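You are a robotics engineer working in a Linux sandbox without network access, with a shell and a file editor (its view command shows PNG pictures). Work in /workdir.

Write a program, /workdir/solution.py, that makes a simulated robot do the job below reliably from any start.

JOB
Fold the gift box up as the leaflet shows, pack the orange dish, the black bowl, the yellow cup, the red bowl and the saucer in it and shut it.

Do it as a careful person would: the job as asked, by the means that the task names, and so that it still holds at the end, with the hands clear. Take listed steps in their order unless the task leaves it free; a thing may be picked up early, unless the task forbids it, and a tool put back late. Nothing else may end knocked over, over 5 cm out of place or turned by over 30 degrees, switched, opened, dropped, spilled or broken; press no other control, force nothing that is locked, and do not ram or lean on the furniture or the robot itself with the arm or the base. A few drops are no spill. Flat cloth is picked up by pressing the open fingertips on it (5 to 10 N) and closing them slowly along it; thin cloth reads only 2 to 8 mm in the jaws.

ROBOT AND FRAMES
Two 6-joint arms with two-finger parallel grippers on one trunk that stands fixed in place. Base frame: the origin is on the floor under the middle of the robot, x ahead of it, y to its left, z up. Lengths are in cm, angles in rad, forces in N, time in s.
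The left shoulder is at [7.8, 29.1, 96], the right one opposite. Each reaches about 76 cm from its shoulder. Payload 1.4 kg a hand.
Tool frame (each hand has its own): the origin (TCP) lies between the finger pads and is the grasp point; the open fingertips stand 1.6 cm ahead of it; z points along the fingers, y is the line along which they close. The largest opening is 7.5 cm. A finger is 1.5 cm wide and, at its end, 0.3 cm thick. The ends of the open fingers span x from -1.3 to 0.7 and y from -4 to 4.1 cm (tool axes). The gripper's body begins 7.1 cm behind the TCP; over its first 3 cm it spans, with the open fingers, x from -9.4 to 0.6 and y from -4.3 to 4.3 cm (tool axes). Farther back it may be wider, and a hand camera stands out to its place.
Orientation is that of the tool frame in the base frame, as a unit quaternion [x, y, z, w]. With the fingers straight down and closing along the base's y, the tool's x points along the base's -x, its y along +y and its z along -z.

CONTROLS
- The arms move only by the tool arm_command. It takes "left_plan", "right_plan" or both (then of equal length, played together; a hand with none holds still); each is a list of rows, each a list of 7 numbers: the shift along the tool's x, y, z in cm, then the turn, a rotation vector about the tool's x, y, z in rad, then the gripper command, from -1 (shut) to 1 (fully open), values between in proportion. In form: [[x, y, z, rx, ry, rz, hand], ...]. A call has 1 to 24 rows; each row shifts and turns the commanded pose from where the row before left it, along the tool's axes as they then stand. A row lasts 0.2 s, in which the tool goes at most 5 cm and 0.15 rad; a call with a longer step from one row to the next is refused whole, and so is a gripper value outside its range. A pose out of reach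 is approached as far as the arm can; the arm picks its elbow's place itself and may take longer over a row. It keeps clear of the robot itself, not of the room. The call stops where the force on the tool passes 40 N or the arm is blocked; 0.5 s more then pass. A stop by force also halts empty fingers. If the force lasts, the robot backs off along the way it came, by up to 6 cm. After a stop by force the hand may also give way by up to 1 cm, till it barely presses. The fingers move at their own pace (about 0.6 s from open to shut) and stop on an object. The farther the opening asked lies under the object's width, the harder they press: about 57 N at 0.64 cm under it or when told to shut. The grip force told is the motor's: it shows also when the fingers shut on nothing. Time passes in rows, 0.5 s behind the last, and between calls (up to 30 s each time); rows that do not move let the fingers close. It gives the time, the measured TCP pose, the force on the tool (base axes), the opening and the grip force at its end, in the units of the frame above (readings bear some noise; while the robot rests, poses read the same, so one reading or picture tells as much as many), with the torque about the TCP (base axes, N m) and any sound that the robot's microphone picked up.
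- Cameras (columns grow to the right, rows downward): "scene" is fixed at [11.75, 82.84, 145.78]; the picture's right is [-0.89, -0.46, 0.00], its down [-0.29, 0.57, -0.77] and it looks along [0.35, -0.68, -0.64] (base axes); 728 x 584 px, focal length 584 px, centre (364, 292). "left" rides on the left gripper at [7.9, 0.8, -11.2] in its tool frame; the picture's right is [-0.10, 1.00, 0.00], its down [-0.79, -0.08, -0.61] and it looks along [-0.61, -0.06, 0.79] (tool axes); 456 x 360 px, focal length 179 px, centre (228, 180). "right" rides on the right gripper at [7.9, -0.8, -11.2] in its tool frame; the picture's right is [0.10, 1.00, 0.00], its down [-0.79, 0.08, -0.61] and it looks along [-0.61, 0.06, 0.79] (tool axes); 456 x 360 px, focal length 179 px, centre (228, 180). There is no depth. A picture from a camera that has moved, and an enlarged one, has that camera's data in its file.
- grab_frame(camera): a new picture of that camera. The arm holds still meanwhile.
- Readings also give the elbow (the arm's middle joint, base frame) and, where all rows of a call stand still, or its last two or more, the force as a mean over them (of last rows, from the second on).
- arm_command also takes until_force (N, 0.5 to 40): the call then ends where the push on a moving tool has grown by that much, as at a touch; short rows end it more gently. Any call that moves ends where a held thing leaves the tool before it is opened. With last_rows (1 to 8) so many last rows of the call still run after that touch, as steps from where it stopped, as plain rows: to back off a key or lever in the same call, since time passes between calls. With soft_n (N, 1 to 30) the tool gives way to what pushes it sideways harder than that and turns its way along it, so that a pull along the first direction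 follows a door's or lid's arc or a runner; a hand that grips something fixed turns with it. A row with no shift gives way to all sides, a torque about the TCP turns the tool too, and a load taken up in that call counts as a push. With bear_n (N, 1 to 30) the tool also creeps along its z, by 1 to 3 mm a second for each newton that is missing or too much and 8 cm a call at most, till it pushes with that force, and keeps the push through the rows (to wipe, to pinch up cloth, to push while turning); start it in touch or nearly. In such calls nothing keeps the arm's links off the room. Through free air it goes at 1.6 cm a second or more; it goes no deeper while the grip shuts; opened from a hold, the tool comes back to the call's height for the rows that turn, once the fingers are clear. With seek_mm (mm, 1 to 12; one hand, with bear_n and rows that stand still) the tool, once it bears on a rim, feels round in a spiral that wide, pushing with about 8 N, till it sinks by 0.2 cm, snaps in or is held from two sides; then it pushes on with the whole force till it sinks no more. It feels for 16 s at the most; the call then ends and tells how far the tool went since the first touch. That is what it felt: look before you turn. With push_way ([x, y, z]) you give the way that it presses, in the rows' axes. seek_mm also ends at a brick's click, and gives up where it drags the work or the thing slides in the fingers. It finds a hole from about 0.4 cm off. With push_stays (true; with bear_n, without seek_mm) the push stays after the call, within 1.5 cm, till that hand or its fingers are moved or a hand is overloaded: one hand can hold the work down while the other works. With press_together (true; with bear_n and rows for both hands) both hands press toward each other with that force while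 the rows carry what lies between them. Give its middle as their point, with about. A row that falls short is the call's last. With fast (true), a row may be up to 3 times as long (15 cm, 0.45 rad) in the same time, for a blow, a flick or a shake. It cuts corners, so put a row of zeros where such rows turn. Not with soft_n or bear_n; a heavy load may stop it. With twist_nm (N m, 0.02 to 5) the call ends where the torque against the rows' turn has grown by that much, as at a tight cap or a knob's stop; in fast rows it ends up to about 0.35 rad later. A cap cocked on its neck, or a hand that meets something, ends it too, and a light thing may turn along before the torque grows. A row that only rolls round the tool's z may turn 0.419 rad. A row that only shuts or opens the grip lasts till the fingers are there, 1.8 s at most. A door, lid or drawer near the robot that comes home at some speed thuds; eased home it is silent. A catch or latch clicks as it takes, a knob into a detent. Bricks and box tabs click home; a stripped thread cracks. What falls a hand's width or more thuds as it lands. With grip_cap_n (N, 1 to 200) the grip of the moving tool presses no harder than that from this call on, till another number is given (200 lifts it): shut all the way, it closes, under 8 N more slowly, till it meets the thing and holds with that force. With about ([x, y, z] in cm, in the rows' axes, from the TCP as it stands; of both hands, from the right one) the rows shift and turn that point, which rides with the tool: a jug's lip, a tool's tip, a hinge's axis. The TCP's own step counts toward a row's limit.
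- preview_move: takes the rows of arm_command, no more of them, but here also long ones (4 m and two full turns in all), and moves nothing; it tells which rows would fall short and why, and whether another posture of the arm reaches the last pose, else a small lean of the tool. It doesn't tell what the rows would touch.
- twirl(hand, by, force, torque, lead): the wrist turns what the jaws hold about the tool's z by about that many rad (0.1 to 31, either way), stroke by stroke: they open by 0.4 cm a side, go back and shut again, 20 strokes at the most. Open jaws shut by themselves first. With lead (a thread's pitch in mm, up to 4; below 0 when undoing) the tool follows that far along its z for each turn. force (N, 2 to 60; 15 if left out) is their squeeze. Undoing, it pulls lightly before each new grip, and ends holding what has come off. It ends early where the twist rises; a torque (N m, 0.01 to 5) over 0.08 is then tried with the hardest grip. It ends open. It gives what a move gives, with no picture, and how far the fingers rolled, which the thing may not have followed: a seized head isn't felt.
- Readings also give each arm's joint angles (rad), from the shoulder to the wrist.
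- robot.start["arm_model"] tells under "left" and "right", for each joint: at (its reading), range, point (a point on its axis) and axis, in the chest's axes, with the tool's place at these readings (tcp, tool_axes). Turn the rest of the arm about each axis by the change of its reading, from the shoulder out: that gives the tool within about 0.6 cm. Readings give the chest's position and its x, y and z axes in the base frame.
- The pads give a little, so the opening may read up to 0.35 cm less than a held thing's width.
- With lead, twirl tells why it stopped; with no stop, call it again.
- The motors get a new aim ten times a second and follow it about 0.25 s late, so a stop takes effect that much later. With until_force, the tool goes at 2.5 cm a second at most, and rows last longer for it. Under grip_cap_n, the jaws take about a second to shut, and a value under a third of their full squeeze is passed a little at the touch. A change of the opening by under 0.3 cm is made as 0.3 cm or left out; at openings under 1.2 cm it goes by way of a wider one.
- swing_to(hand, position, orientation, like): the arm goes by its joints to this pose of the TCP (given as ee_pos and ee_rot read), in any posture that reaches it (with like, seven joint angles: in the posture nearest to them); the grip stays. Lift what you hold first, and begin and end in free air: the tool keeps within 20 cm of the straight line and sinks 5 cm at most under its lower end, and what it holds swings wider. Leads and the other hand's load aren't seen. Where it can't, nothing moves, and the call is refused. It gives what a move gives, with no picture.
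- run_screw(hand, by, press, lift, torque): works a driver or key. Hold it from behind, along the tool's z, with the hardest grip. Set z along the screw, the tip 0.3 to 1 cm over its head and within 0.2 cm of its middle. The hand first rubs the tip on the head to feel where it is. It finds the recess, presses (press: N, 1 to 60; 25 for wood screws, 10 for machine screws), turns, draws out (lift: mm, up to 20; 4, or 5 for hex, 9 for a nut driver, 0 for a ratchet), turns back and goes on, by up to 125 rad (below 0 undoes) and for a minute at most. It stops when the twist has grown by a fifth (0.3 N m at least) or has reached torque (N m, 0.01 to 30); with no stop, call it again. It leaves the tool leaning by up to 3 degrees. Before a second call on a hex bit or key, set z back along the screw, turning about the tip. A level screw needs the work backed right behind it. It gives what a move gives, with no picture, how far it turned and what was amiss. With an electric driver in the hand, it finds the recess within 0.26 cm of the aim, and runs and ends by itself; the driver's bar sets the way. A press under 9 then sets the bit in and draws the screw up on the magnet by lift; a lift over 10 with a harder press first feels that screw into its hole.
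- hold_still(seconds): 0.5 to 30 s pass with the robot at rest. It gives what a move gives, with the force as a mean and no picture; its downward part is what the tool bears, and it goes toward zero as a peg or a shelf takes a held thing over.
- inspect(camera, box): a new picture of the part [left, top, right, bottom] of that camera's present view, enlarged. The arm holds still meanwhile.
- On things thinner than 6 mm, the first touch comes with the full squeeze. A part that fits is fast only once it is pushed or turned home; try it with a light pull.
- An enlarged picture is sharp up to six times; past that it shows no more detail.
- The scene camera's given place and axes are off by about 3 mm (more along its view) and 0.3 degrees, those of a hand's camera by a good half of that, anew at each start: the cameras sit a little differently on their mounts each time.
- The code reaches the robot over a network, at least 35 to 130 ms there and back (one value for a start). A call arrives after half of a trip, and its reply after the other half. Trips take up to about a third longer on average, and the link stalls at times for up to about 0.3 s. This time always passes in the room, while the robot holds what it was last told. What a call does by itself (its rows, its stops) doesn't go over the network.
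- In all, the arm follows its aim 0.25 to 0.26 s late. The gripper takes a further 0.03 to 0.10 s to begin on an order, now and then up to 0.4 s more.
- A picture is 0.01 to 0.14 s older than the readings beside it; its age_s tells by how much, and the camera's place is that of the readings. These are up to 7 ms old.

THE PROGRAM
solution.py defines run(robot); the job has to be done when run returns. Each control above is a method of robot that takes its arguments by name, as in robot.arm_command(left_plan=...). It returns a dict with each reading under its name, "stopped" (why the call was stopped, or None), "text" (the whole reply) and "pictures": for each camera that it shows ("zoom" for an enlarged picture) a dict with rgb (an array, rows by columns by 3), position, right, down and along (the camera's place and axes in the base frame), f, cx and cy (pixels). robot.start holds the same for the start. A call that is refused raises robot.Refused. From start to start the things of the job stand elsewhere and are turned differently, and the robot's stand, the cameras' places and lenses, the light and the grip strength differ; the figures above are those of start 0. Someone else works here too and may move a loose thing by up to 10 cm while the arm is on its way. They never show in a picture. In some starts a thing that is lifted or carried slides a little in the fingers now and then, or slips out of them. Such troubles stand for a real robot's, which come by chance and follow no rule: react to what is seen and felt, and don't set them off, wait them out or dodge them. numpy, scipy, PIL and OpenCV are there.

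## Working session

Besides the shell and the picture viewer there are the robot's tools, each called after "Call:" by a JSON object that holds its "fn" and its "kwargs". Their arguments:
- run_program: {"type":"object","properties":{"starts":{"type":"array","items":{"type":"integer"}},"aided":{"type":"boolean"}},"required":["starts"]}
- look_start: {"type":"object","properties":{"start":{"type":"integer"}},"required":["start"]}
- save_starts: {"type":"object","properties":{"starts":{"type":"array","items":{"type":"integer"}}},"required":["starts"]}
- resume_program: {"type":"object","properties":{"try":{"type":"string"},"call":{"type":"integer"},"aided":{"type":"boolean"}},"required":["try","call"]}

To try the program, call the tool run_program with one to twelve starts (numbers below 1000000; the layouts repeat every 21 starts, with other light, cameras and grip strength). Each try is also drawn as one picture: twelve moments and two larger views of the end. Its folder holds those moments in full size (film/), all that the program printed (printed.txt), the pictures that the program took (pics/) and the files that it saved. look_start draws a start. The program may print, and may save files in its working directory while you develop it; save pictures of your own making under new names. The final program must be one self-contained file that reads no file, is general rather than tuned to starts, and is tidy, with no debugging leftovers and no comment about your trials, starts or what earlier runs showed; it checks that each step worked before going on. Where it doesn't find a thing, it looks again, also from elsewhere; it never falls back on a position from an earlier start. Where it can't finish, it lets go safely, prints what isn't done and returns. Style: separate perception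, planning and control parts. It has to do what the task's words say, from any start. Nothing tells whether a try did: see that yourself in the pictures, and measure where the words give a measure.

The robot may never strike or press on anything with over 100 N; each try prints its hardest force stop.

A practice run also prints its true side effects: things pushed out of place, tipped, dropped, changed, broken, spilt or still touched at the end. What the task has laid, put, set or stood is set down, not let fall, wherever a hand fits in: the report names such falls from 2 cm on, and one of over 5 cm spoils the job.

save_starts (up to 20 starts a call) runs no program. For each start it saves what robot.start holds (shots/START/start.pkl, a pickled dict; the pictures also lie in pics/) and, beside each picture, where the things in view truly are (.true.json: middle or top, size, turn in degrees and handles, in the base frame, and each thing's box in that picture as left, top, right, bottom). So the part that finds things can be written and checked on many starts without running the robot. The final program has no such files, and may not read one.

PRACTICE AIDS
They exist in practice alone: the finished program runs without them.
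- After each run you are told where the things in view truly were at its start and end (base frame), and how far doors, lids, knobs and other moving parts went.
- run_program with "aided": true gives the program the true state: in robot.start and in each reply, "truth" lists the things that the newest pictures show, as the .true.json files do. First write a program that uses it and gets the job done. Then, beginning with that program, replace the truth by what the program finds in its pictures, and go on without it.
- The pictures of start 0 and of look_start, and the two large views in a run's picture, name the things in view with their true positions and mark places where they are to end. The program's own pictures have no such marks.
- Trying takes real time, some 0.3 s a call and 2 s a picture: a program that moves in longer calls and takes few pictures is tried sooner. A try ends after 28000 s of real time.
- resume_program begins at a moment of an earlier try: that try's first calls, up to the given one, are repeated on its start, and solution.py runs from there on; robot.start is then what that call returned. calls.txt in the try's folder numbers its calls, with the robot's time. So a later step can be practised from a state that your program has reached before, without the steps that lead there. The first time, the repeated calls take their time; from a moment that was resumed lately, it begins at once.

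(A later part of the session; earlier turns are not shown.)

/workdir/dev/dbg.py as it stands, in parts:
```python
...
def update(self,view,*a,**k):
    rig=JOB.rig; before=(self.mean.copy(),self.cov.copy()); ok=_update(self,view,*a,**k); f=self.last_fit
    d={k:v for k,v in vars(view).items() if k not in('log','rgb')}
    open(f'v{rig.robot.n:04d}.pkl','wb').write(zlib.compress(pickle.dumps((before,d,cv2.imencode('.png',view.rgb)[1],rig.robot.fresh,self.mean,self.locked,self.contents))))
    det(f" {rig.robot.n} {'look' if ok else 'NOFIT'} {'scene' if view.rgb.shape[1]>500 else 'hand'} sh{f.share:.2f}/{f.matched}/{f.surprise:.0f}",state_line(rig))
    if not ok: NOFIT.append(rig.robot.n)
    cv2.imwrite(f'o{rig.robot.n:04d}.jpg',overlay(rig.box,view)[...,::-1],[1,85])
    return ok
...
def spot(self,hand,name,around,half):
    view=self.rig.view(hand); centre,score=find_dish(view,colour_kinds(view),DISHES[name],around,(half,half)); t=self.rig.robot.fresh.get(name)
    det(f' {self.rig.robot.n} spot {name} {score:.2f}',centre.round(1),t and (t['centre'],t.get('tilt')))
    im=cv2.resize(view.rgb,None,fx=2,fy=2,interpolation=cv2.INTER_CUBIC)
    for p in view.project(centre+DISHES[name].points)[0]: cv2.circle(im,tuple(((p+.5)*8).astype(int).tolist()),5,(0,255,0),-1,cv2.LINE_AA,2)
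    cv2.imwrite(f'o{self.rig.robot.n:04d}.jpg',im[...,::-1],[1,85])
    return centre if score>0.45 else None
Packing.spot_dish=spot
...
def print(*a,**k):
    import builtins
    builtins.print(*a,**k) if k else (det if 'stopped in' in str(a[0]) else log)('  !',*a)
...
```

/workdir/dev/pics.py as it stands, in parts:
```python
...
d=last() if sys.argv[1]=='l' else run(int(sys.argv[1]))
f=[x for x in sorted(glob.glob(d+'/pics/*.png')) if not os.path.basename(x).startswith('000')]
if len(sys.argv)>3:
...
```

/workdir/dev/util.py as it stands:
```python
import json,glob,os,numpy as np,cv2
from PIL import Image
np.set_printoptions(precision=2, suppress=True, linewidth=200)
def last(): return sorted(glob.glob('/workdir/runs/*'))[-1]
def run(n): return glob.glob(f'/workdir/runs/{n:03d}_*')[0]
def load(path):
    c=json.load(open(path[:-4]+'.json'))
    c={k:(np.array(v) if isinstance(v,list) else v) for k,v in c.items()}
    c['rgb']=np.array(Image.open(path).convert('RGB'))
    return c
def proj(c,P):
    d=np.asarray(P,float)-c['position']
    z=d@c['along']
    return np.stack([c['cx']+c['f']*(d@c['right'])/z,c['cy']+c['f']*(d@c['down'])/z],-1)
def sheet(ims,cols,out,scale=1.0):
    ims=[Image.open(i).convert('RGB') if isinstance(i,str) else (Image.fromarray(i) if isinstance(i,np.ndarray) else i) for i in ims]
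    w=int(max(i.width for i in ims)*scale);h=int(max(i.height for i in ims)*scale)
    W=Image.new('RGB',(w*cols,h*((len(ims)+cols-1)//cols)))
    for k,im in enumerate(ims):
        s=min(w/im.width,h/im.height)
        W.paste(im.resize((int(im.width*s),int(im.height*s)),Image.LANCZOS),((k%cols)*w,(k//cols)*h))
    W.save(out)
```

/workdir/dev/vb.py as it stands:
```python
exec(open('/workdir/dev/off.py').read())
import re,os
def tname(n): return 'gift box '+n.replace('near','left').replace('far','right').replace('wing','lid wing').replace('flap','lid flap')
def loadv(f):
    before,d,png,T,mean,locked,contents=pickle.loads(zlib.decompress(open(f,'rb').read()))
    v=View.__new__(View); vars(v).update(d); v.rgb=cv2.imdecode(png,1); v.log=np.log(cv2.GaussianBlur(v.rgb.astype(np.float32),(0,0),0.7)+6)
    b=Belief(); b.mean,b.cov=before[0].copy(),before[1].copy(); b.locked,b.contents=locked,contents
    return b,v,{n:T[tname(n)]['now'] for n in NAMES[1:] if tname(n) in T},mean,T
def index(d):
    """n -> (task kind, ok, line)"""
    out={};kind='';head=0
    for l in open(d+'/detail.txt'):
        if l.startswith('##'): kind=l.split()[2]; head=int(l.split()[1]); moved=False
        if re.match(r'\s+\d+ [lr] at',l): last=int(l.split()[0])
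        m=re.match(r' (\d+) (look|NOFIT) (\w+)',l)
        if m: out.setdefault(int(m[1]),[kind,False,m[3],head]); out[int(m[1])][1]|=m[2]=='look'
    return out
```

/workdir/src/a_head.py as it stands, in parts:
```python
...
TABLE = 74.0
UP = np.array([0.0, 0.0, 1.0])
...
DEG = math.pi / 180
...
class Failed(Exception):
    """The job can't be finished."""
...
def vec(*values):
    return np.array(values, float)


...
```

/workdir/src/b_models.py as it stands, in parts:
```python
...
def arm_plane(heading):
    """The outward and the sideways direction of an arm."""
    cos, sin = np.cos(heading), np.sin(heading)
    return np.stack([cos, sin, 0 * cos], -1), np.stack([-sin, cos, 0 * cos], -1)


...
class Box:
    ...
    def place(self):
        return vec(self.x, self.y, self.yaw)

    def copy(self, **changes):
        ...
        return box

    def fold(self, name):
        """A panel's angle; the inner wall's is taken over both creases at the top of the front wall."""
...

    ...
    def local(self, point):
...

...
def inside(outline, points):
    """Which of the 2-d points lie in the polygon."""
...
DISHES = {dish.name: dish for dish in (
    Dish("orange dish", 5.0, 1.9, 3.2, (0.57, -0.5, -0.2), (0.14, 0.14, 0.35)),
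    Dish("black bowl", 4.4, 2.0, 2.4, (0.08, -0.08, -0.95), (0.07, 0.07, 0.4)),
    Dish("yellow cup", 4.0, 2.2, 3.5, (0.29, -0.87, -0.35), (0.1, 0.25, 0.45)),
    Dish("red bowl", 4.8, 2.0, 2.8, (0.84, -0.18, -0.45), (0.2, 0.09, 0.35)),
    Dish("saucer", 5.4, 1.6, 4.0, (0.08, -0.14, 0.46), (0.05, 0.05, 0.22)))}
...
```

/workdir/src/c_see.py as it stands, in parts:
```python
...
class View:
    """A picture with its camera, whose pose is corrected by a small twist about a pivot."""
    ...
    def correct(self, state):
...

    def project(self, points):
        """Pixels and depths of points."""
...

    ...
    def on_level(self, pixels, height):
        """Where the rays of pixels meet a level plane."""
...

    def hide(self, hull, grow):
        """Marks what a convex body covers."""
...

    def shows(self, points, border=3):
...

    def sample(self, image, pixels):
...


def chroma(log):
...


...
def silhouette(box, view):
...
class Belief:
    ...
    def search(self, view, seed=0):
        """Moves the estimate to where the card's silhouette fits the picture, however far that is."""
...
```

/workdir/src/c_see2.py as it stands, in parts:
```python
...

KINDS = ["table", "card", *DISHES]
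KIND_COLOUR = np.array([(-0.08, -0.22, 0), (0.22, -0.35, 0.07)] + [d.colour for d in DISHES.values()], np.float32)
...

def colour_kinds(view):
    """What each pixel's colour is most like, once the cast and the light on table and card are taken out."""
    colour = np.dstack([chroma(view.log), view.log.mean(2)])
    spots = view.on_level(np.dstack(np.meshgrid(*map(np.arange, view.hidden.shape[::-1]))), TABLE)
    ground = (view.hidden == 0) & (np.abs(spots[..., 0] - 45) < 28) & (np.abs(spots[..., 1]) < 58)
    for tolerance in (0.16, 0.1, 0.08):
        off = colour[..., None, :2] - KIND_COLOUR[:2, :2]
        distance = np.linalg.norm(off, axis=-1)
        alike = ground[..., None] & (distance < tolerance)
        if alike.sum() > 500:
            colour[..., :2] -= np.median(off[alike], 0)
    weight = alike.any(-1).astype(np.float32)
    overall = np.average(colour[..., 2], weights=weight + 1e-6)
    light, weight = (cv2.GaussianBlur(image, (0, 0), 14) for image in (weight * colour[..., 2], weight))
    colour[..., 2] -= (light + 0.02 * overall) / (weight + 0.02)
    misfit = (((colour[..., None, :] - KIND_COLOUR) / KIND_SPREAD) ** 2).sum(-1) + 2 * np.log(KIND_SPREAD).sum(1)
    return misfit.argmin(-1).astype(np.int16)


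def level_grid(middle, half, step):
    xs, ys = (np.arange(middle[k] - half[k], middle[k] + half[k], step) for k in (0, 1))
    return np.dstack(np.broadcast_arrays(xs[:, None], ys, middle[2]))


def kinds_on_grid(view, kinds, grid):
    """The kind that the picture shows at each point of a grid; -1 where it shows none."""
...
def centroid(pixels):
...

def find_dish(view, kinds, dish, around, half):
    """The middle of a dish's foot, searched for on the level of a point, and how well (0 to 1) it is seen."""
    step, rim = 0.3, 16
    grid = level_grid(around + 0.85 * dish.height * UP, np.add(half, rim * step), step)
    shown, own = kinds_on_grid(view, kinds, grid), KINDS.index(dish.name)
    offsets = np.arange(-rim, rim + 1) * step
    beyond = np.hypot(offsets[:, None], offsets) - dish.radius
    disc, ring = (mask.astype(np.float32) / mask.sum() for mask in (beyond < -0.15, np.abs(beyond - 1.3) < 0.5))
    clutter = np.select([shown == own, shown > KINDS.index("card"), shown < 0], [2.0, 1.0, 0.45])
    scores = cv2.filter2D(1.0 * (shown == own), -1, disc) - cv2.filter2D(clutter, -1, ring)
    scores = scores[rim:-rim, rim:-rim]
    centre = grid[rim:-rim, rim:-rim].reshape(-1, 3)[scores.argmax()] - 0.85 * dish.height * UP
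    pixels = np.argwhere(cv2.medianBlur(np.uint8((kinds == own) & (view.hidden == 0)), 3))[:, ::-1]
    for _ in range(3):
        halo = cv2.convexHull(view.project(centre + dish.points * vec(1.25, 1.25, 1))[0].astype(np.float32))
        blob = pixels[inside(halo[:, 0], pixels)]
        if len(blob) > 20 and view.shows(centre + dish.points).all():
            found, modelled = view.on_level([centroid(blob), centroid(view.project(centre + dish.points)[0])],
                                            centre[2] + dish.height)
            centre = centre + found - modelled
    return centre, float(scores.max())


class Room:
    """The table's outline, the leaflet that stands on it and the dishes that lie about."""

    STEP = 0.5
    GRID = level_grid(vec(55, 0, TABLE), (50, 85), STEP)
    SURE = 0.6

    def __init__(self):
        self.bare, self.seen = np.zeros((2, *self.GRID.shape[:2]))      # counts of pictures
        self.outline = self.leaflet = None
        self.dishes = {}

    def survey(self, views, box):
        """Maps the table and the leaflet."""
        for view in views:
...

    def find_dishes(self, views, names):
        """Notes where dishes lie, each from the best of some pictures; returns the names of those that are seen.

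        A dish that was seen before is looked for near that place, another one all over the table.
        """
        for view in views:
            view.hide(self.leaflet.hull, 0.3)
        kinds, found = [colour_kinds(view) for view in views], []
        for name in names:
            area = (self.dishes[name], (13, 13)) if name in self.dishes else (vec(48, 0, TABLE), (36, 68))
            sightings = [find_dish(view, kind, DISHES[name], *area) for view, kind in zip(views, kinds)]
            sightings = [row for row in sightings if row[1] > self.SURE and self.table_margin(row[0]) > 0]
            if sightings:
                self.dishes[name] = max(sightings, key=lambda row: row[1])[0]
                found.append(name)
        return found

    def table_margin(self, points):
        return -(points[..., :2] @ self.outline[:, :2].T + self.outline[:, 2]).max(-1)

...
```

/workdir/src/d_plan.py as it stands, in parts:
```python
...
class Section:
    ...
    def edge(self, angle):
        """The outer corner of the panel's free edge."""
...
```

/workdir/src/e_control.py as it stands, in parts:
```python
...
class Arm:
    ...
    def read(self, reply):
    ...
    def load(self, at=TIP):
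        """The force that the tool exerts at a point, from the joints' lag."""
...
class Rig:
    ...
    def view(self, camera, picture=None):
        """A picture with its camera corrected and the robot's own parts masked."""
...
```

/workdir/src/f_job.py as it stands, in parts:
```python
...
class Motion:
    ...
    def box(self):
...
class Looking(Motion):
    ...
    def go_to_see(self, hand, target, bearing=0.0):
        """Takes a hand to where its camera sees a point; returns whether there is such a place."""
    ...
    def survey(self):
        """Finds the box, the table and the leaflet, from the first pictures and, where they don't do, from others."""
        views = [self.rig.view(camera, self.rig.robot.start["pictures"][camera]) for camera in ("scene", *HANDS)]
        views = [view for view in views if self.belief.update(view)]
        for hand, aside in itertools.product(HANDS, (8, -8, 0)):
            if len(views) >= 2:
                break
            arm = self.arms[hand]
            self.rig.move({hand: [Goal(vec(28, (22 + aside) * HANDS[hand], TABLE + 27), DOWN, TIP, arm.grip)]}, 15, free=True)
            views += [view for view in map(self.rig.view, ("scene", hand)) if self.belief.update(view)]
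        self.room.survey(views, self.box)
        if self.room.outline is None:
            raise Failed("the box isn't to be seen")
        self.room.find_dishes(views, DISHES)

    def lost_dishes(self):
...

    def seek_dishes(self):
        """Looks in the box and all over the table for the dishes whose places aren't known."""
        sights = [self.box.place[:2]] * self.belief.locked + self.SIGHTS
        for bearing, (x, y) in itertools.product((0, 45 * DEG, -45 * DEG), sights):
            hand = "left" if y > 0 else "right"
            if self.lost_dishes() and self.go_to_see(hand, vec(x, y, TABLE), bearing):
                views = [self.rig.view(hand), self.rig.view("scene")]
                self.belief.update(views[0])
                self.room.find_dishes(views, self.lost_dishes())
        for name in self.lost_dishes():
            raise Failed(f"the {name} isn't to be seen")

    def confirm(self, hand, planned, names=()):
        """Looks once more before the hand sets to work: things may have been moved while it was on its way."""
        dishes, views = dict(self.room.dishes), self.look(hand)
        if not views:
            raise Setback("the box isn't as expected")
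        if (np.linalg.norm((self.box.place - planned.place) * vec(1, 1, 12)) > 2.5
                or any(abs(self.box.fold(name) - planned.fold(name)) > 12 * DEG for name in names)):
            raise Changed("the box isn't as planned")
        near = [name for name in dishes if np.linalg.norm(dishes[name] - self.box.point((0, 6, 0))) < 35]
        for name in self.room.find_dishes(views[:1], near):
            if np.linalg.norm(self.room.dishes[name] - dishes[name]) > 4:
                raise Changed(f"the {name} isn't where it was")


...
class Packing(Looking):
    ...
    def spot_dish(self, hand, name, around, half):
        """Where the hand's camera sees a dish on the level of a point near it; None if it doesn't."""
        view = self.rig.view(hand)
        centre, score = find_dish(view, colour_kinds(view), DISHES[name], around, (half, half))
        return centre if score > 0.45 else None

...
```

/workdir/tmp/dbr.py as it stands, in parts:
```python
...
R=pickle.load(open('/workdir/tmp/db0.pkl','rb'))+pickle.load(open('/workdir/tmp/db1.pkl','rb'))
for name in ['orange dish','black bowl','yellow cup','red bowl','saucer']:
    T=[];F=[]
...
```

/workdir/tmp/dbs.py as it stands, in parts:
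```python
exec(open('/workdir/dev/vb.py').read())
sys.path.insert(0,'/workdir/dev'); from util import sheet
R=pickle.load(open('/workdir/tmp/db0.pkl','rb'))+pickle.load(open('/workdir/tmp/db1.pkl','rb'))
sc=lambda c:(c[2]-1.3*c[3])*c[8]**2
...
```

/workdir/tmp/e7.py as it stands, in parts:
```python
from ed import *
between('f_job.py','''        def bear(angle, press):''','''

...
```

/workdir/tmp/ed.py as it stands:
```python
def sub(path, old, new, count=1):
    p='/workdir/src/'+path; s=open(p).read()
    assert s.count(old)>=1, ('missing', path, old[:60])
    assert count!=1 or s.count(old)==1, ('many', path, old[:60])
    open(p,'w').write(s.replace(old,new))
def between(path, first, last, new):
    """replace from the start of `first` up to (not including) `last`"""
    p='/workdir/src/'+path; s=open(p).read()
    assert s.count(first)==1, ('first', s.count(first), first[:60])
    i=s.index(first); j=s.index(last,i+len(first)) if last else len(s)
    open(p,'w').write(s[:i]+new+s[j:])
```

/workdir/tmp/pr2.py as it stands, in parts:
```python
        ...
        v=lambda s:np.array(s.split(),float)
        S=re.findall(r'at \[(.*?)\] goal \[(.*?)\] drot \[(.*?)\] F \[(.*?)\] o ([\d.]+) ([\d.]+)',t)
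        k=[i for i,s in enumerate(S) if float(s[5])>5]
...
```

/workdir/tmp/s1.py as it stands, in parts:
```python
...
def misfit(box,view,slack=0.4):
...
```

View /workdir/tmp/a.jpg

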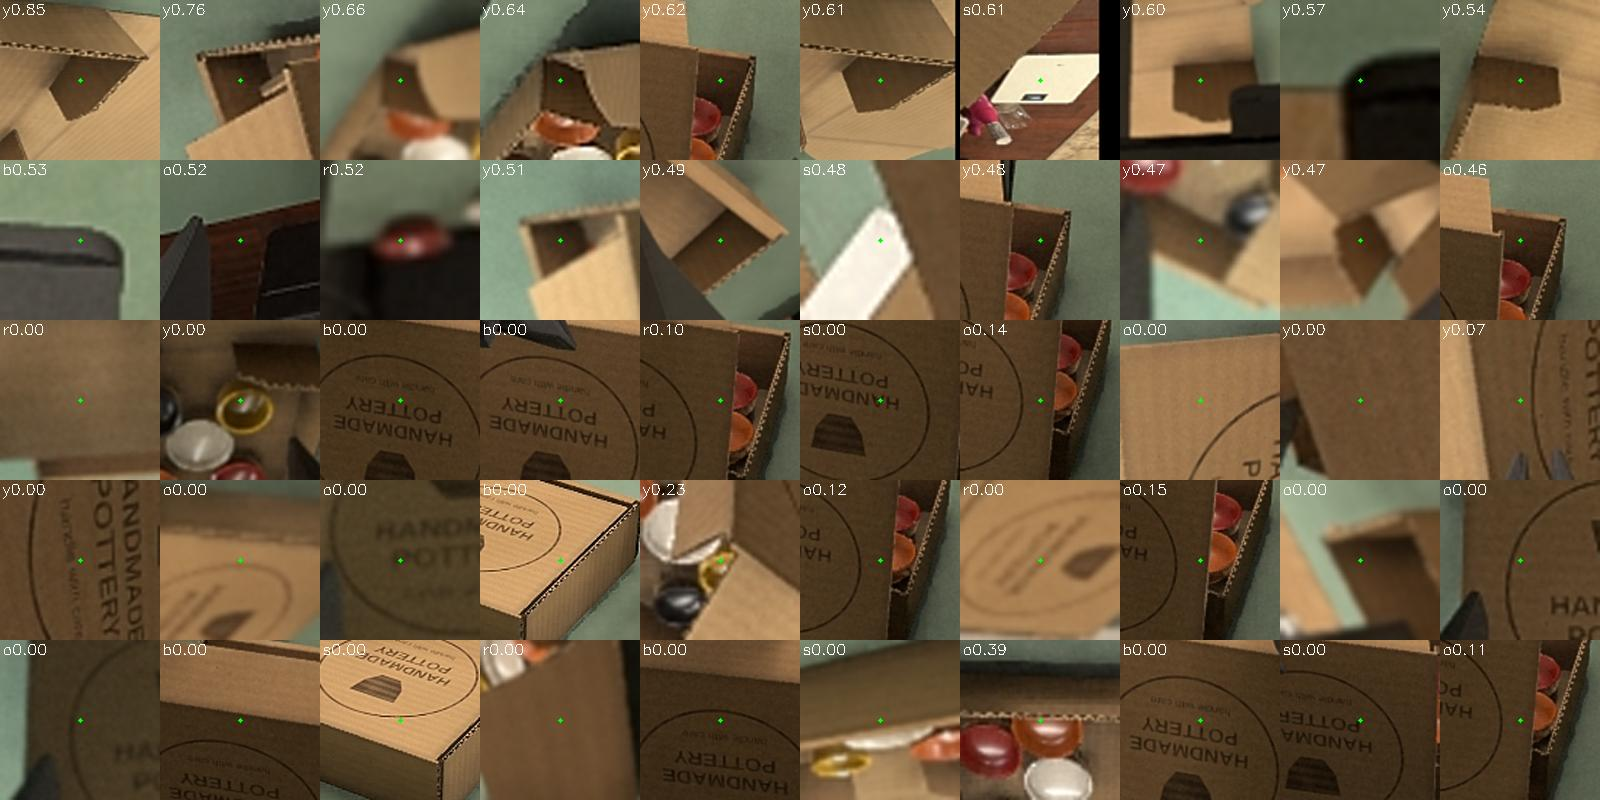

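```bash
cd /workdir && cat > tmp/dbc.py <<'E'
exec(open('/workdir/dev/vb.py').read())
import inspect
src=open('/workdir/src/c_see2.py').read()
s=src[src.index('def colour_kinds'):src.index('def level_grid')].replace('def colour_kinds','def colour_of').replace('return misfit.argmin(-1).astype(np.int16)','return colour,misfit.argmin(-1)')
exec(s)
R=pickle.load(open('/workdir/tmp/db0.pkl','rb'))+pickle.load(open('/workdir/tmp/db1.pkl','rb'))
sc=lambda c:(c[2]-1.3*c[3])*c[8]**2
rng=np.random.default_rng(0)
Y=[];C=[];Yin=[]
rows=[r for r in R if r[1]=='yellow cup']
for i in rng.permutation(len(rows))[:330]:
    f,n,t,inT,whole,cs,loc=rows[i]
    b,v,tr,mean,T=loadv(f); b.mean=mean; col,k=colour_of(v)
    good=[c for c in cs if np.linalg.norm(c[0][:2]-t[:2])<1.5 and c[8]>.85 and c[-1]>4]
    if good and whole:
        m=np.zeros(v.hidden.shape,np.uint8); cv2.fillConvexPoly(m,cv2.convexHull(v.project(good[0][0]+DISHES[n].points*vec(.9,.9,1))[0].astype(np.int32)),1)
        (Yin if abs(loc[:2]).max()<8 else Y).append(col[m>0][rng.integers(0,m.sum(),200)])
    if len(b.contents)==0:
        m=(cv2.erode(silhouette(b.box,v),np.ones((5,5)))>0)&(v.hidden==0)&(k>1)
        if m.sum()>300: C.append(np.column_stack([col[m],k[m]])[rng.integers(0,m.sum(),200)])
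Y,Yin,C=np.vstack(Y),np.vstack(Yin),np.vstack(C); pickle.dump((Y,Yin,C),open('/workdir/tmp/cols.pkl','wb'))
for tag,X in (('Y',Y),('Yin',Yin),('C as yellow',C[C[:,3]==4]),('C as orange',C[C[:,3]==2]),('C black',C[C[:,3]==3]),('C red',C[C[:,3]==5])):
    print(tag,len(X)); 
    if len(X): print(np.percentile(X[:,:3],[5,25,50,75,95],0).T)
E
python3 tmp/dbc.py
```

```text
Y 5400
[[ 0.07  0.18  0.23  0.3   0.37]
 [-1.76 -1.14 -0.85 -0.61 -0.31]
 [-0.96 -0.55 -0.26  0.02  0.3 ]]
Yin 10400
[[ 0.15  0.24  0.28  0.31  0.36]
 [-1.68 -1.16 -0.89 -0.65 -0.28]
 [-0.67 -0.25 -0.    0.25  0.55]]
C as yellow 14062
[[ 0.28  0.31  0.32  0.34  0.37]
 [-0.59 -0.54 -0.5  -0.48 -0.45]
 [-0.96 -0.73 -0.61 -0.49 -0.33]]
C as orange 3192
[[ 0.31  0.33  0.34  0.35  0.38]
 [-0.55 -0.51 -0.49 -0.47 -0.45]
 [-0.66 -0.51 -0.42 -0.33 -0.22]]
C black 681
[[ 0.03  0.05  0.08  0.12  0.17]
 [-0.25 -0.19 -0.14 -0.1  -0.07]
 [-1.29 -0.94 -0.77 -0.54 -0.2 ]]
C red 0
```

```bash
cd /workdir && cat > tmp/e2.py <<'E'
from ed import *
between('c_see2.py','KINDS = [','def colour_kinds','''COLOURS = {"table": ((-0.08, -0.22, 0), (0.045, 0.045, 0.4)), "card": ((0.22, -0.35, 0.07), (0.06, 0.06, 0.4)),
           "shaded card": ((0.32, -0.5, -0.6), (0.035, 0.05, 0.25)),
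           **{name: (dish.colour, dish.spread) for name, dish in DISHES.items()}}
KINDS = list(COLOURS)
KIND_COLOUR, KIND_SPREAD = np.array(list(COLOURS.values()), np.float32).swapaxes(0, 1)


''')
between('c_see2.py','def find_dish(','class Room','''def centred(view, pixels, dish, centre):
    """Moves a dish's foot on its level till the dish covers the pixels of its colour."""
    for _ in range(3):
        halo = cv2.convexHull(view.project(centre + dish.points * vec(1.25, 1.25, 1))[0].astype(np.float32))
        blob = pixels[inside(halo[:, 0], pixels)]
        if len(blob) > 20 and view.shows(centre + dish.points).all():
            found, modelled = view.on_level([centroid(blob), centroid(view.project(centre + dish.points)[0])],
                                            centre[2] + dish.height)
            centre = centre + found - modelled
    return centre


def outlined(view, dish, centre):
    """The part of a dish's outline along which the picture has an edge."""
    pixels, depth = view.project(centre + dish.points)
    normals = arm_plane(np.arange(32) * math.pi / 16)[0][:, :2]
    reach = int(np.clip(round(0.3 * view.f / depth.mean()), 1, 6)) + 1
    outline = pixels[(pixels @ normals.T).argmax(0)]
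    log = view.sample(view.log, outline[:, None] + np.arange(-reach, reach + 1)[:, None] * normals[:, None])
    step = log[:, 2:] - log[:, :-2]
    return float(((np.abs(step.mean(2)) + np.linalg.norm(chroma(step), axis=2)).max(1) > 0.22).mean())


''')
sub('c_see2.py','''    def find_dishes(self, views, names):''','''    def sighting(self, view, kinds, dish, around, half):
        """How well (0 to 1) a dish is seen on the level of a point and near it, and the middle of its foot."""
        step, rim = 0.3, 16
        grid = level_grid(around + 0.85 * dish.height * UP, np.add(half, rim * step), step)
        own, margin = kinds_on_grid(view, kinds, grid) == KINDS.index(dish.name), self.table_margin(grid)
        offsets = np.arange(-rim, rim + 1) * step
        beyond = np.hypot(offsets[:, None], offsets) - dish.radius
        disc, ring = (mask / mask.sum() for mask in (beyond < -0.15, np.abs(beyond - 1.3) < 0.5))
        scores = cv2.filter2D(1.0 * own, -1, disc) - 1.3 * cv2.filter2D(1.0 * (own & (margin > 0)), -1, ring) - (margin < 0.5)
        scores, feet = scores[rim:-rim, rim:-rim].ravel(), grid[rim:-rim, rim:-rim].reshape(-1, 3) - 0.85 * dish.height * UP
        pixels = np.argwhere(cv2.medianBlur(np.uint8((kinds == KINDS.index(dish.name)) & (view.hidden == 0)), 3))[:, ::-1]
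        pixels = pixels[self.table_margin(view.on_level(pixels, grid[0, 0, 2])) > -0.5]
        sightings = []
        for _ in range(4):
            foot = feet[scores.argmax()]
            centre = centred(view, pixels, dish, foot)
            sightings.append((scores.max() * outlined(view, dish, centre) ** 2, centre))
            scores = np.where(np.linalg.norm(feet - foot, axis=1) < 4, -1, scores)
        return max(sightings, key=lambda row: row[0])

    def find_dishes(self, views, names):''')
between('c_see2.py','            sightings = [find_dish(','        return found','''            score, centre = max((self.sighting(view, kind, DISHES[name], *area) for view, kind in zip(views, kinds)),
                                key=lambda row: row[0])
            if score > self.SURE:
                self.dishes[name] = centre
                found.append(name)
''')
E
cd tmp && python3 e2.py && cd .. && cat dev/lib.py; grep -n "def arm_plane" -A6 src/b_models.py
cat > tmp/db.py <<'E'
exec(open('/workdir/dev/vb.py').read())
rows=[]
part=int(sys.argv[1])
for d in sorted(glob.glob('/workdir/runs/078_*'))[part::2]:
    last={}; room=pickle.loads(zlib.decompress(open(sorted(glob.glob(d+'/s*.pkl'))[0],'rb').read()))[2].room
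    for k,f in enumerate(sorted(glob.glob(d+'/v*.pkl'))):
        before,dd,png,T,mean,locked,contents=pickle.loads(zlib.decompress(open(f,'rb').read()))
        last.update({n:T[n] for n in DISHES if n in T})
        if k%5 and k>2: continue
        b,v,tr,mean,T=loadv(f); b.mean=mean; v.hide(room.leaflet.hull,.3); kinds=colour_kinds(v)
        sil=silhouette(b.box,v)
        for n,dish in DISHES.items():
            t=np.array(last[n]['centre']) if n in last else vec(0,0,0)
            P=vec(*t[:2],TABLE)+dish.points
            whole=bool(n in T and v.shows(P).all()); loc=b.box.local(t)
            if whole: px=v.project(P)[0].round().astype(int); whole=(not sil[px[:,1],px[:,0]].any()) or (abs(loc[:2]).max()<8 and b.box.fold('lid')+b.box.fold('back wall')<1.1 and abs(b.box.local(v.at)[:2]).max()<10)
            s,c=room.sighting(v,kinds,dish,vec(48,0,TABLE),(36,68))
            rows.append((f,n,t,whole,s,c,loc,v.f/np.linalg.norm(v.at-t),k))
pickle.dump(rows,open(f'/workdir/tmp/db{part}.pkl','wb'))
E
cat > tmp/dbr.py <<'E'
import pickle,numpy as np
np.set_printoptions(precision=2,suppress=True,linewidth=200)
R=pickle.load(open('/workdir/tmp/db0.pkl','rb'))+pickle.load(open('/workdir/tmp/db1.pkl','rb'))
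for name in ['orange dish','black bowl','yellow cup','red bowl','saucer']:
    X=np.array([(np.linalg.norm(c[:2]-t[:2]),whole,s,sc,abs(loc[:2]).max()<8) for f,n,t,whole,s,c,loc,sc,k in R if n==name])
    w=(X[:,1]>0)&(X[:,3]>3); hit=X[:,0]<2.5
    print(name,w.sum(),'in box',(w&(X[:,4]>0)).sum(),[f'{t}: {(hit&(X[:,2]>t))[w].mean():.2f}/{(hit&(X[:,2]>t))[w&(X[:,4]>0)].mean():.2f} FP{((X[:,0]>4)&(X[:,2]>t)).sum()}' for t in (.3,.4,.5,.6)],np.percentile(X[w&hit,0],[50,90]))
E
export OMP_NUM_THREADS=1; time (python3 tmp/db.py 0 & python3 tmp/db.py 1; wait); python3 tmp/dbr.py
```

```text
import glob,json,pickle,sys,time
for f in sorted(glob.glob('/workdir/src/[a-y]_*.py')): exec(compile(open(f).read(),f,'exec'))
from PIL import Image
sys.path.insert(0,'/workdir/dev')
from util import sheet,last,run as rundir,load
np.set_printoptions(precision=2, suppress=True, linewidth=200)
D=math.degrees
def overlay(box,view,z=1.5):
    im=cv2.resize(view.rgb,None,fx=z,fy=z,interpolation=cv2.INTER_CUBIC).copy()
    h=cv2.resize(view.hidden,None,fx=z,fy=z,interpolation=cv2.INTER_NEAREST)
    im[h>0]=im[h>0]*0.6+vec(0,0,70)
    index,points,across,miss,w=match_rims(box,view,3)
    for p,m,ww in zip(view.project(points)[0],miss,w):
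        cv2.circle(im,tuple(((p+.5)*z*4).astype(int).tolist()),5,(0,255,0) if ww>.2 and abs(m)<1.5 else (255,0,0),-1,cv2.LINE_AA,2)
    return im
class R0:
    def __init__(s,n):
        s.start=pickle.load(open(f'/workdir/shots/{n}/start.pkl','rb'))
        s.truth={t['name']:t for c in('left','right','scene') for t in (lambda j:j if isinstance(j,list) else j['things'])(json.load(open(f'/workdir/shots/{n}/pics/000_{c}.true.json')))}
25:def arm_plane(heading):
26-    """The outward and the sideways direction of an arm."""
27-    cos, sin = np.cos(heading), np.sin(heading)
28-    return np.stack([cos, sin, 0 * cos], -1), np.stack([-sin, cos, 0 * cos], -1)
29-
30-
31-def arm_chain(hand, q):
orange dish 58 in box 5 ['0.3: 1.00/1.00 FP0', '0.4: 1.00/1.00 FP0', '0.5: 0.98/1.00 FP0', '0.6: 0.98/1.00 FP0'] [0.26 0.74]
black bowl 60 in box 2 ['0.3: 1.00/1.00 FP24', '0.4: 0.98/1.00 FP9', '0.5: 0.97/1.00 FP2', '0.6: 0.93/1.00 FP0'] [0.34 0.79]
yellow cup 79 in box 3 ['0.3: 0.97/0.67 FP3', '0.4: 0.97/0.67 FP3', '0.5: 0.97/0.67 FP2', '0.6: 0.97/0.67 FP1'] [0.28 0.67]
red bowl 50 in box 3 ['0.3: 0.92/1.00 FP2', '0.4: 0.90/1.00 FP2', '0.5: 0.88/1.00 FP2', '0.6: 0.88/1.00 FP2'] [0.41 0.93]
saucer 40 in box 2 ['0.3: 0.95/1.00 FP3', '0.4: 0.95/1.00 FP0', '0.5: 0.90/1.00 FP0', '0.6: 0.85/1.00 FP0'] [0.66 1.56]
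real	2m19.061s
user	4m1.188s
sys	0m13.484s
```

```bash
cd /workdir && cat > tmp/dbs.py <<'E'
exec(open('/workdir/dev/vb.py').read())
R=pickle.load(open('/workdir/tmp/db0.pkl','rb'))+pickle.load(open('/workdir/tmp/db1.pkl','rb'))
F=[];M=[]
for f,n,t,whole,s,c,loc,sc,k in R:
    e=np.linalg.norm(c[:2]-t[:2])
    if e>4 and s>.45: F.append((s,f,n,c,e))
    if whole and sc>3 and (e>2.5 or s<.5): M.append((s,f,n,vec(*t[:2],TABLE),e))
def crop(r):
    b,v,*_=loadv(r[1]); p,d=v.project(r[3]+UP); h=int(6*v.f/d)
    im=cv2.copyMakeBorder(v.rgb,200,200,200,200,0); x,y=(p+200).astype(int)
    im=cv2.resize(im[y-h:y+h,x-h:x+h],(150,150),interpolation=cv2.INTER_CUBIC).copy()
    cv2.putText(im,f'{r[2][0]}{r[0]:.2f} e{r[4]:.0f}',(2,14),0,.5,(255,255,255),1); cv2.circle(im,(75,75),2,(0,255,0),-1); return im
print(len(F),len(M),[(r[1][-18:],r[3].round()) for r in F])
sheet([crop(r) for r in F+M],9,'/workdir/tmp/a.jpg')
for s,n,name in ((7,835,'saucer'),(11,750,'saucer'),(18,968,'saucer'),(6,281,'red bowl')):
    d=f'/workdir/runs/078_start{s}'
    room=pickle.loads(zlib.decompress(open(sorted(glob.glob(d+'/s*.pkl'))[0],'rb').read()))[2].room
    pics=sorted(glob.glob(d+'/pics/*.png')); 
    line=[l for l in open(d+'/detail.txt') if l.startswith(f' {n} spot')][0]; want=vec(*map(float,re.search(r'\[(.*?)\]',line)[1].split()))
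    o=cv2.resize(cv2.imread(f'{d}/o{n:04d}.jpg')[...,::-1],(456,360)).astype(float)
    p=min((p for p in pics if 'left' in p or 'right' in p),key=lambda p:np.abs(np.array(Image.open(p).convert('RGB'))-o).mean())
    v=View(load(p),want,np.zeros((6,1))); v.correct(np.zeros(1))
    print(s,room.sighting(v,colour_kinds(v),DISHES[name],want,(4,4)))
E
python3 tmp/dbs.py
```

```text
8 15 [('_start11/v0000.pkl', array([ 69., -55.,  74.])), ('_start18/v0745.pkl', array([51., 63., 74.])), ('_start18/v0798.pkl', array([51., 64., 74.])), ('8_start7/v0341.pkl', array([47., 55., 74.])), ('_start13/v0539.pkl', array([37.,  5., 74.])), ('_start13/v0740.pkl', array([ 44., -18.,  74.])), ('8_start9/v0195.pkl', array([52., 61., 74.])), ('8_start9/v0790.pkl', array([40., 61., 74.]))]
7 (np.float64(0.9271031746031747), array([46.11,  1.5 , 74.3 ]))
11 (np.float64(0.9062698412698411), array([46.42, -0.48, 74.3 ]))
18 (np.float64(0.9953571428571429), array([43.56,  1.2 , 74.3 ]))
6 (np.float64(0.6106564854048964), array([28.06,  6.94, 74.  ]))
```

View /workdir/tmp/a.jpg

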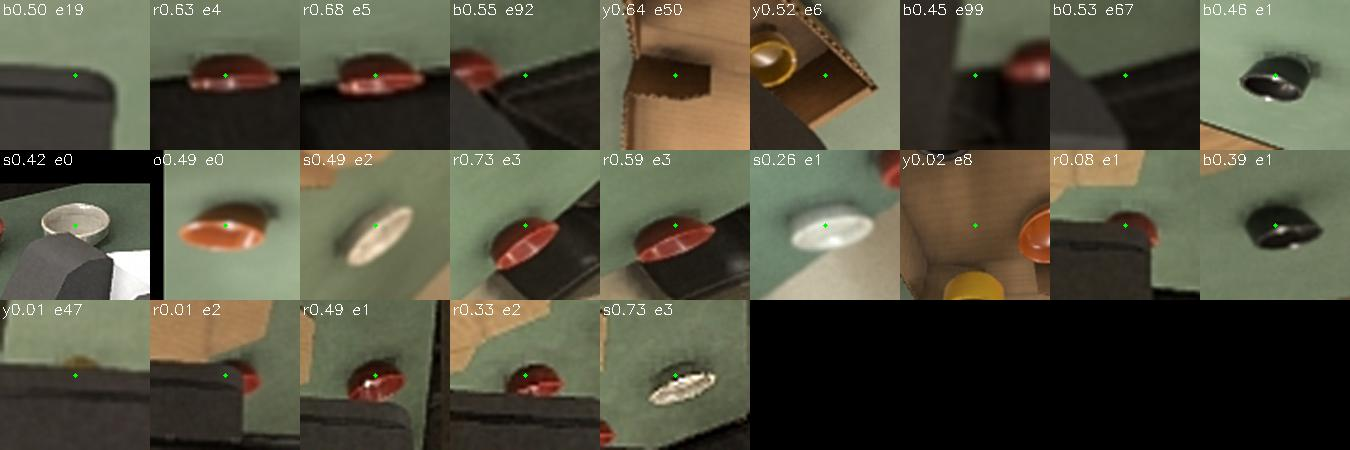

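```bash
cd /workdir && cat > tmp/e3.py <<'E'
from ed import *
between('c_see2.py','    def find_dishes(self, views, names):','    def table_margin','''    def sightings(self, views, names):
        """The best sighting of each of some dishes: near its place if that is known, and else all over the table."""
        for view in views:
            view.hide(self.leaflet.hull, 0.3)
        kinds, best = [colour_kinds(view) for view in views], {}
        for name in names:
            area = (self.dishes[name], (13, 13)) if name in self.dishes else (vec(48, 0, TABLE), (36, 68))
            best[name] = max(self.sighting(view, kind, DISHES[name], *area) for view, kind in zip(views, kinds))
        return best

    def note(self, sightings, least):
        self.dishes.update({name: vec(*centre) for name, (score, centre) in sightings.items() if score > least})

''')
sub('c_see2.py','''            sightings.append((scores.max() * outlined(view, dish, centre) ** 2, centre))''','''            sightings.append((scores.max() * outlined(view, dish, centre) ** 2, tuple(centre)))''')
sub('c_see2.py','''        return max(sightings, key=lambda row: row[0])''','''        return max(sightings)''')
sub('c_see2.py','''    SURE = 0.6
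''','')
sub('f_job.py','''        self.room.find_dishes(views, DISHES)''','''        self.room.note(self.room.sightings(views, DISHES), 0.62)''')
between('f_job.py','    def seek_dishes(self):','    def confirm(','''    def seek_dishes(self):
        """Looks in the box and all over the table for the dishes whose places aren't known, less choosy as it goes."""
        sights, best = [self.box.place[:2]] * self.belief.locked + self.SIGHTS, {}
        for count, (bearing, (x, y)) in enumerate(itertools.product((0, 45 * DEG, -45 * DEG), sights)):
            hand = "left" if y > 0 else "right"
            if self.lost_dishes() and self.go_to_see(hand, vec(x, y, TABLE), bearing):
                views = [self.rig.view(hand), self.rig.view("scene")]
                self.belief.update(views[0])
                best = {name: max(sighting, best.get(name, sighting))
                        for name, sighting in self.room.sightings(views, self.lost_dishes()).items()}
                self.room.note(best, max(0.3, 0.75 - 0.04 * count))
        for name in self.lost_dishes():
            raise Failed(f"the {name} isn't to be seen")

''')
sub('f_job.py','''        for name in self.room.find_dishes(views[:1], near):
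''','''        self.room.note(self.room.sightings(views[:1], near), 0.68)
        for name in near:
''')
sub('f_job.py','''        centre, score = find_dish(view, colour_kinds(view), DISHES[name], around, (half, half))
        return centre if score > 0.45 else None''','''        score, centre = self.room.sighting(view, colour_kinds(view), DISHES[name], around, (half, half))
        return vec(*centre) if score > 0.2 + 0.02 * half else None''')
p='/workdir/dev/dbg.py'; s=open(p).read()
s=s.replace("centre,score=find_dish(view,colour_kinds(view),DISHES[name],around,(half,half)); t=","score,centre=self.room.sighting(view,colour_kinds(view),DISHES[name],around,(half,half)); centre=vec(*centre); t=").replace("return centre if score>0.45 else None","return centre if score>0.2+0.02*half else None")
open(p,'w').write(s)
E
cd tmp && python3 e3.py; cd ..; grep -n "find_dish\|SURE" src/*.py dev/*.py | head; for s in 9 13 7; do grep -n "isn't as expected" -B7 runs/078_start$s/detail.txt | grep -A8 "Pack\|spot" | cut -c1-170 | head -12; done
```

```text
463- 599 spot black bowl 0.79 [ 35.  -44.2  74.1] ([35.3, -44.1, 75.0], 0)
464-   600 r at [ -7.7 -45.3   2.2] goal [ -7.8 -45.3   2. ] drot [-0. -0.  0.] F [-0. -0.  0.] o 6.99 0.1  0.6 0.01 W3
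465-   601 r at [ -7.9 -45.3   2. ] goal [ -7.8 -45.3   2. ] drot [ 1. -0. -0.] F [ 0. -0. -0.] o 4.34 3.2  0.4 0.02 W3
466- 605 NOFIT hand sh0.62/37/4 43,1,-0(e0.4) bw 37 flap 74 nw 95 Fw 96
467- 606 NOFIT scene sh0.79/15/2 43,1,-0(e0.4) bw 37 flap 74 nw 95 Fw 96
468-   612 r at [ -8.2 -45.3   2. ] goal [ -7.8 -45.3   2. ] drot [ 0.  1. -0.] F [ 0.  0. -3.] o 4.26 17.4  1.3 0.01 W7
469-   613 r at [ -8.3 -45.2   1.7] goal [ -8.2 -45.3   2. ] drot [ 0. -0. -0.] F [ 0. -0.  2.] o 6.97 0.1  0.5 0.01 W3
470:  ! pack the black bowl: the box isn't as expected
--
480- 629 spot black bowl 0.82 [ 35.  -43.9  74.1] ([35.2, -43.9, 75.0], 0)
481-   630 r at [ -7.8 -45.1   2.2] goal [ -7.8 -45.    2. ] drot [-0. -0. -0.] F [ 0.  0. -1.] o 6.97 0.1  0.7 0.02 W3
482-   631 r at [ -7.5 -44.9   2. ] goal [ -7.8 -45.    2. ] drot [ 0. -0.  0.] F [-1. -0. -1.] o 4.32 2.8  0.3 0.01 W4
423- 567 spot black bowl 0.85 [ 30.9 -29.7  74. ] ([31.0, -29.6, 75.0], 0)
424-   568 r at [ -4.8 -27.4   1.8] goal [ -4.6 -27.4   1.9] drot [-0.  1.  0.] F [ 0. -0. -2.] o 6.96 0.1  0.8 0.02 W2
425-   569 r at [ -4.4 -27.5   1.9] goal [ -4.6 -27.4   1.9] drot [ 0. -0.  0.] F [-0.  0. -2.] o 4.28 14.1  0.6 0.02 W1
426- 573 NOFIT hand sh0.68/49/7 40,-4,-10(e0.0) bw 40 flap 82 nw 95 Fw 96
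427- 574 NOFIT scene sh0.57/4/0 40,-4,-10(e0.0) bw 40/38 flap 82 nw 95 Fw 96
428-   581 r at [ -4.6 -27.4   1.9] goal [ -4.6 -27.4   1.9] drot [ 0.  0. -0.] F [-0.  0. -6.] o 4.28 17.0  1.0 0.01 W7
429-   582 r at [ -4.5 -27.4   2. ] goal [ -4.6 -27.4   1.9] drot [-0. -0.  1.] F [-0.  0. -2.] o 6.98 0.0  0.4 0.02 W2
430:  ! pack the black bowl: the box isn't as expected
--
438- 594 spot black bowl 0.83 [ 30.7 -29.5  74. ] ([30.8, -29.6, 75.0], 0)
439-   595 r at [ -4.8 -27.2   2. ] goal [ -4.6 -27.2   1.9] drot [-0.  0.  0.] F [0. 0. 1.] o 6.88 0.1  0.8 0.02 W5
440-   596 r at [ -4.5 -27.2   1.9] goal [ -4.6 -27.2   1.9] drot [ 0. -0. -1.] F [-0. -0. -1.] o 4.32 13.7  0.6 0.01 W5
551- 715 spot orange dish 0.74 [ 38.9 -42.4  73.9] ([39.1, -42.6, 74.9], 0)
552-   716 r at [-15.  -41.4   1.5] goal [-14.7 -41.7   1.7] drot [1. 0. 0.] F [ 0. -0.  1.] o 7.47 0.1  1.4 0.02 W3
553-   717 r at [-14.4 -41.5   1.7] goal [-14.7 -41.7   1.7] drot [ 0. -1.  0.] F [-1. -0. -0.] o 4.95 6.6  1.1 0.02 W3
554- 720 NOFIT hand sh0.60/30/0 46,1,10(e0.4) bw 27 lid 20 flap 76 nbe 81/82 nw 97 Fw 94
555- 721 NOFIT scene sh0.00/0/0 46,1,10(e0.4) bw 27/27 lid 20 flap 76 nbe 81/82 nw 97 Fw 94
556-   726 r at [-14.7 -41.6   1.7] goal [-14.7 -41.7   1.7] drot [ 0. -0. -0.] F [-0. -0. -4.] o 4.88 17.8  1.2 0.03 W5
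557-   727 r at [-14.7 -41.3   1.5] goal [-14.7 -41.6   1.7] drot [ 0. -0. -0.] F [-0. -0.  1.] o 7.47 0.1  0.8 0.02 W3
558:  ! pack the orange dish: the box isn't as expected
```

```bash
cd /workdir && python3 -c "
import sys; sys.path.insert(0,'dev')
from util import *
sheet(['runs/078_start9/o0605.jpg','runs/078_start9/o0606.jpg','runs/078_start13/o0573.jpg','runs/078_start7/o0720.jpg'],2,'tmp/a.jpg',0.7)"
```

```text
(no output)
```

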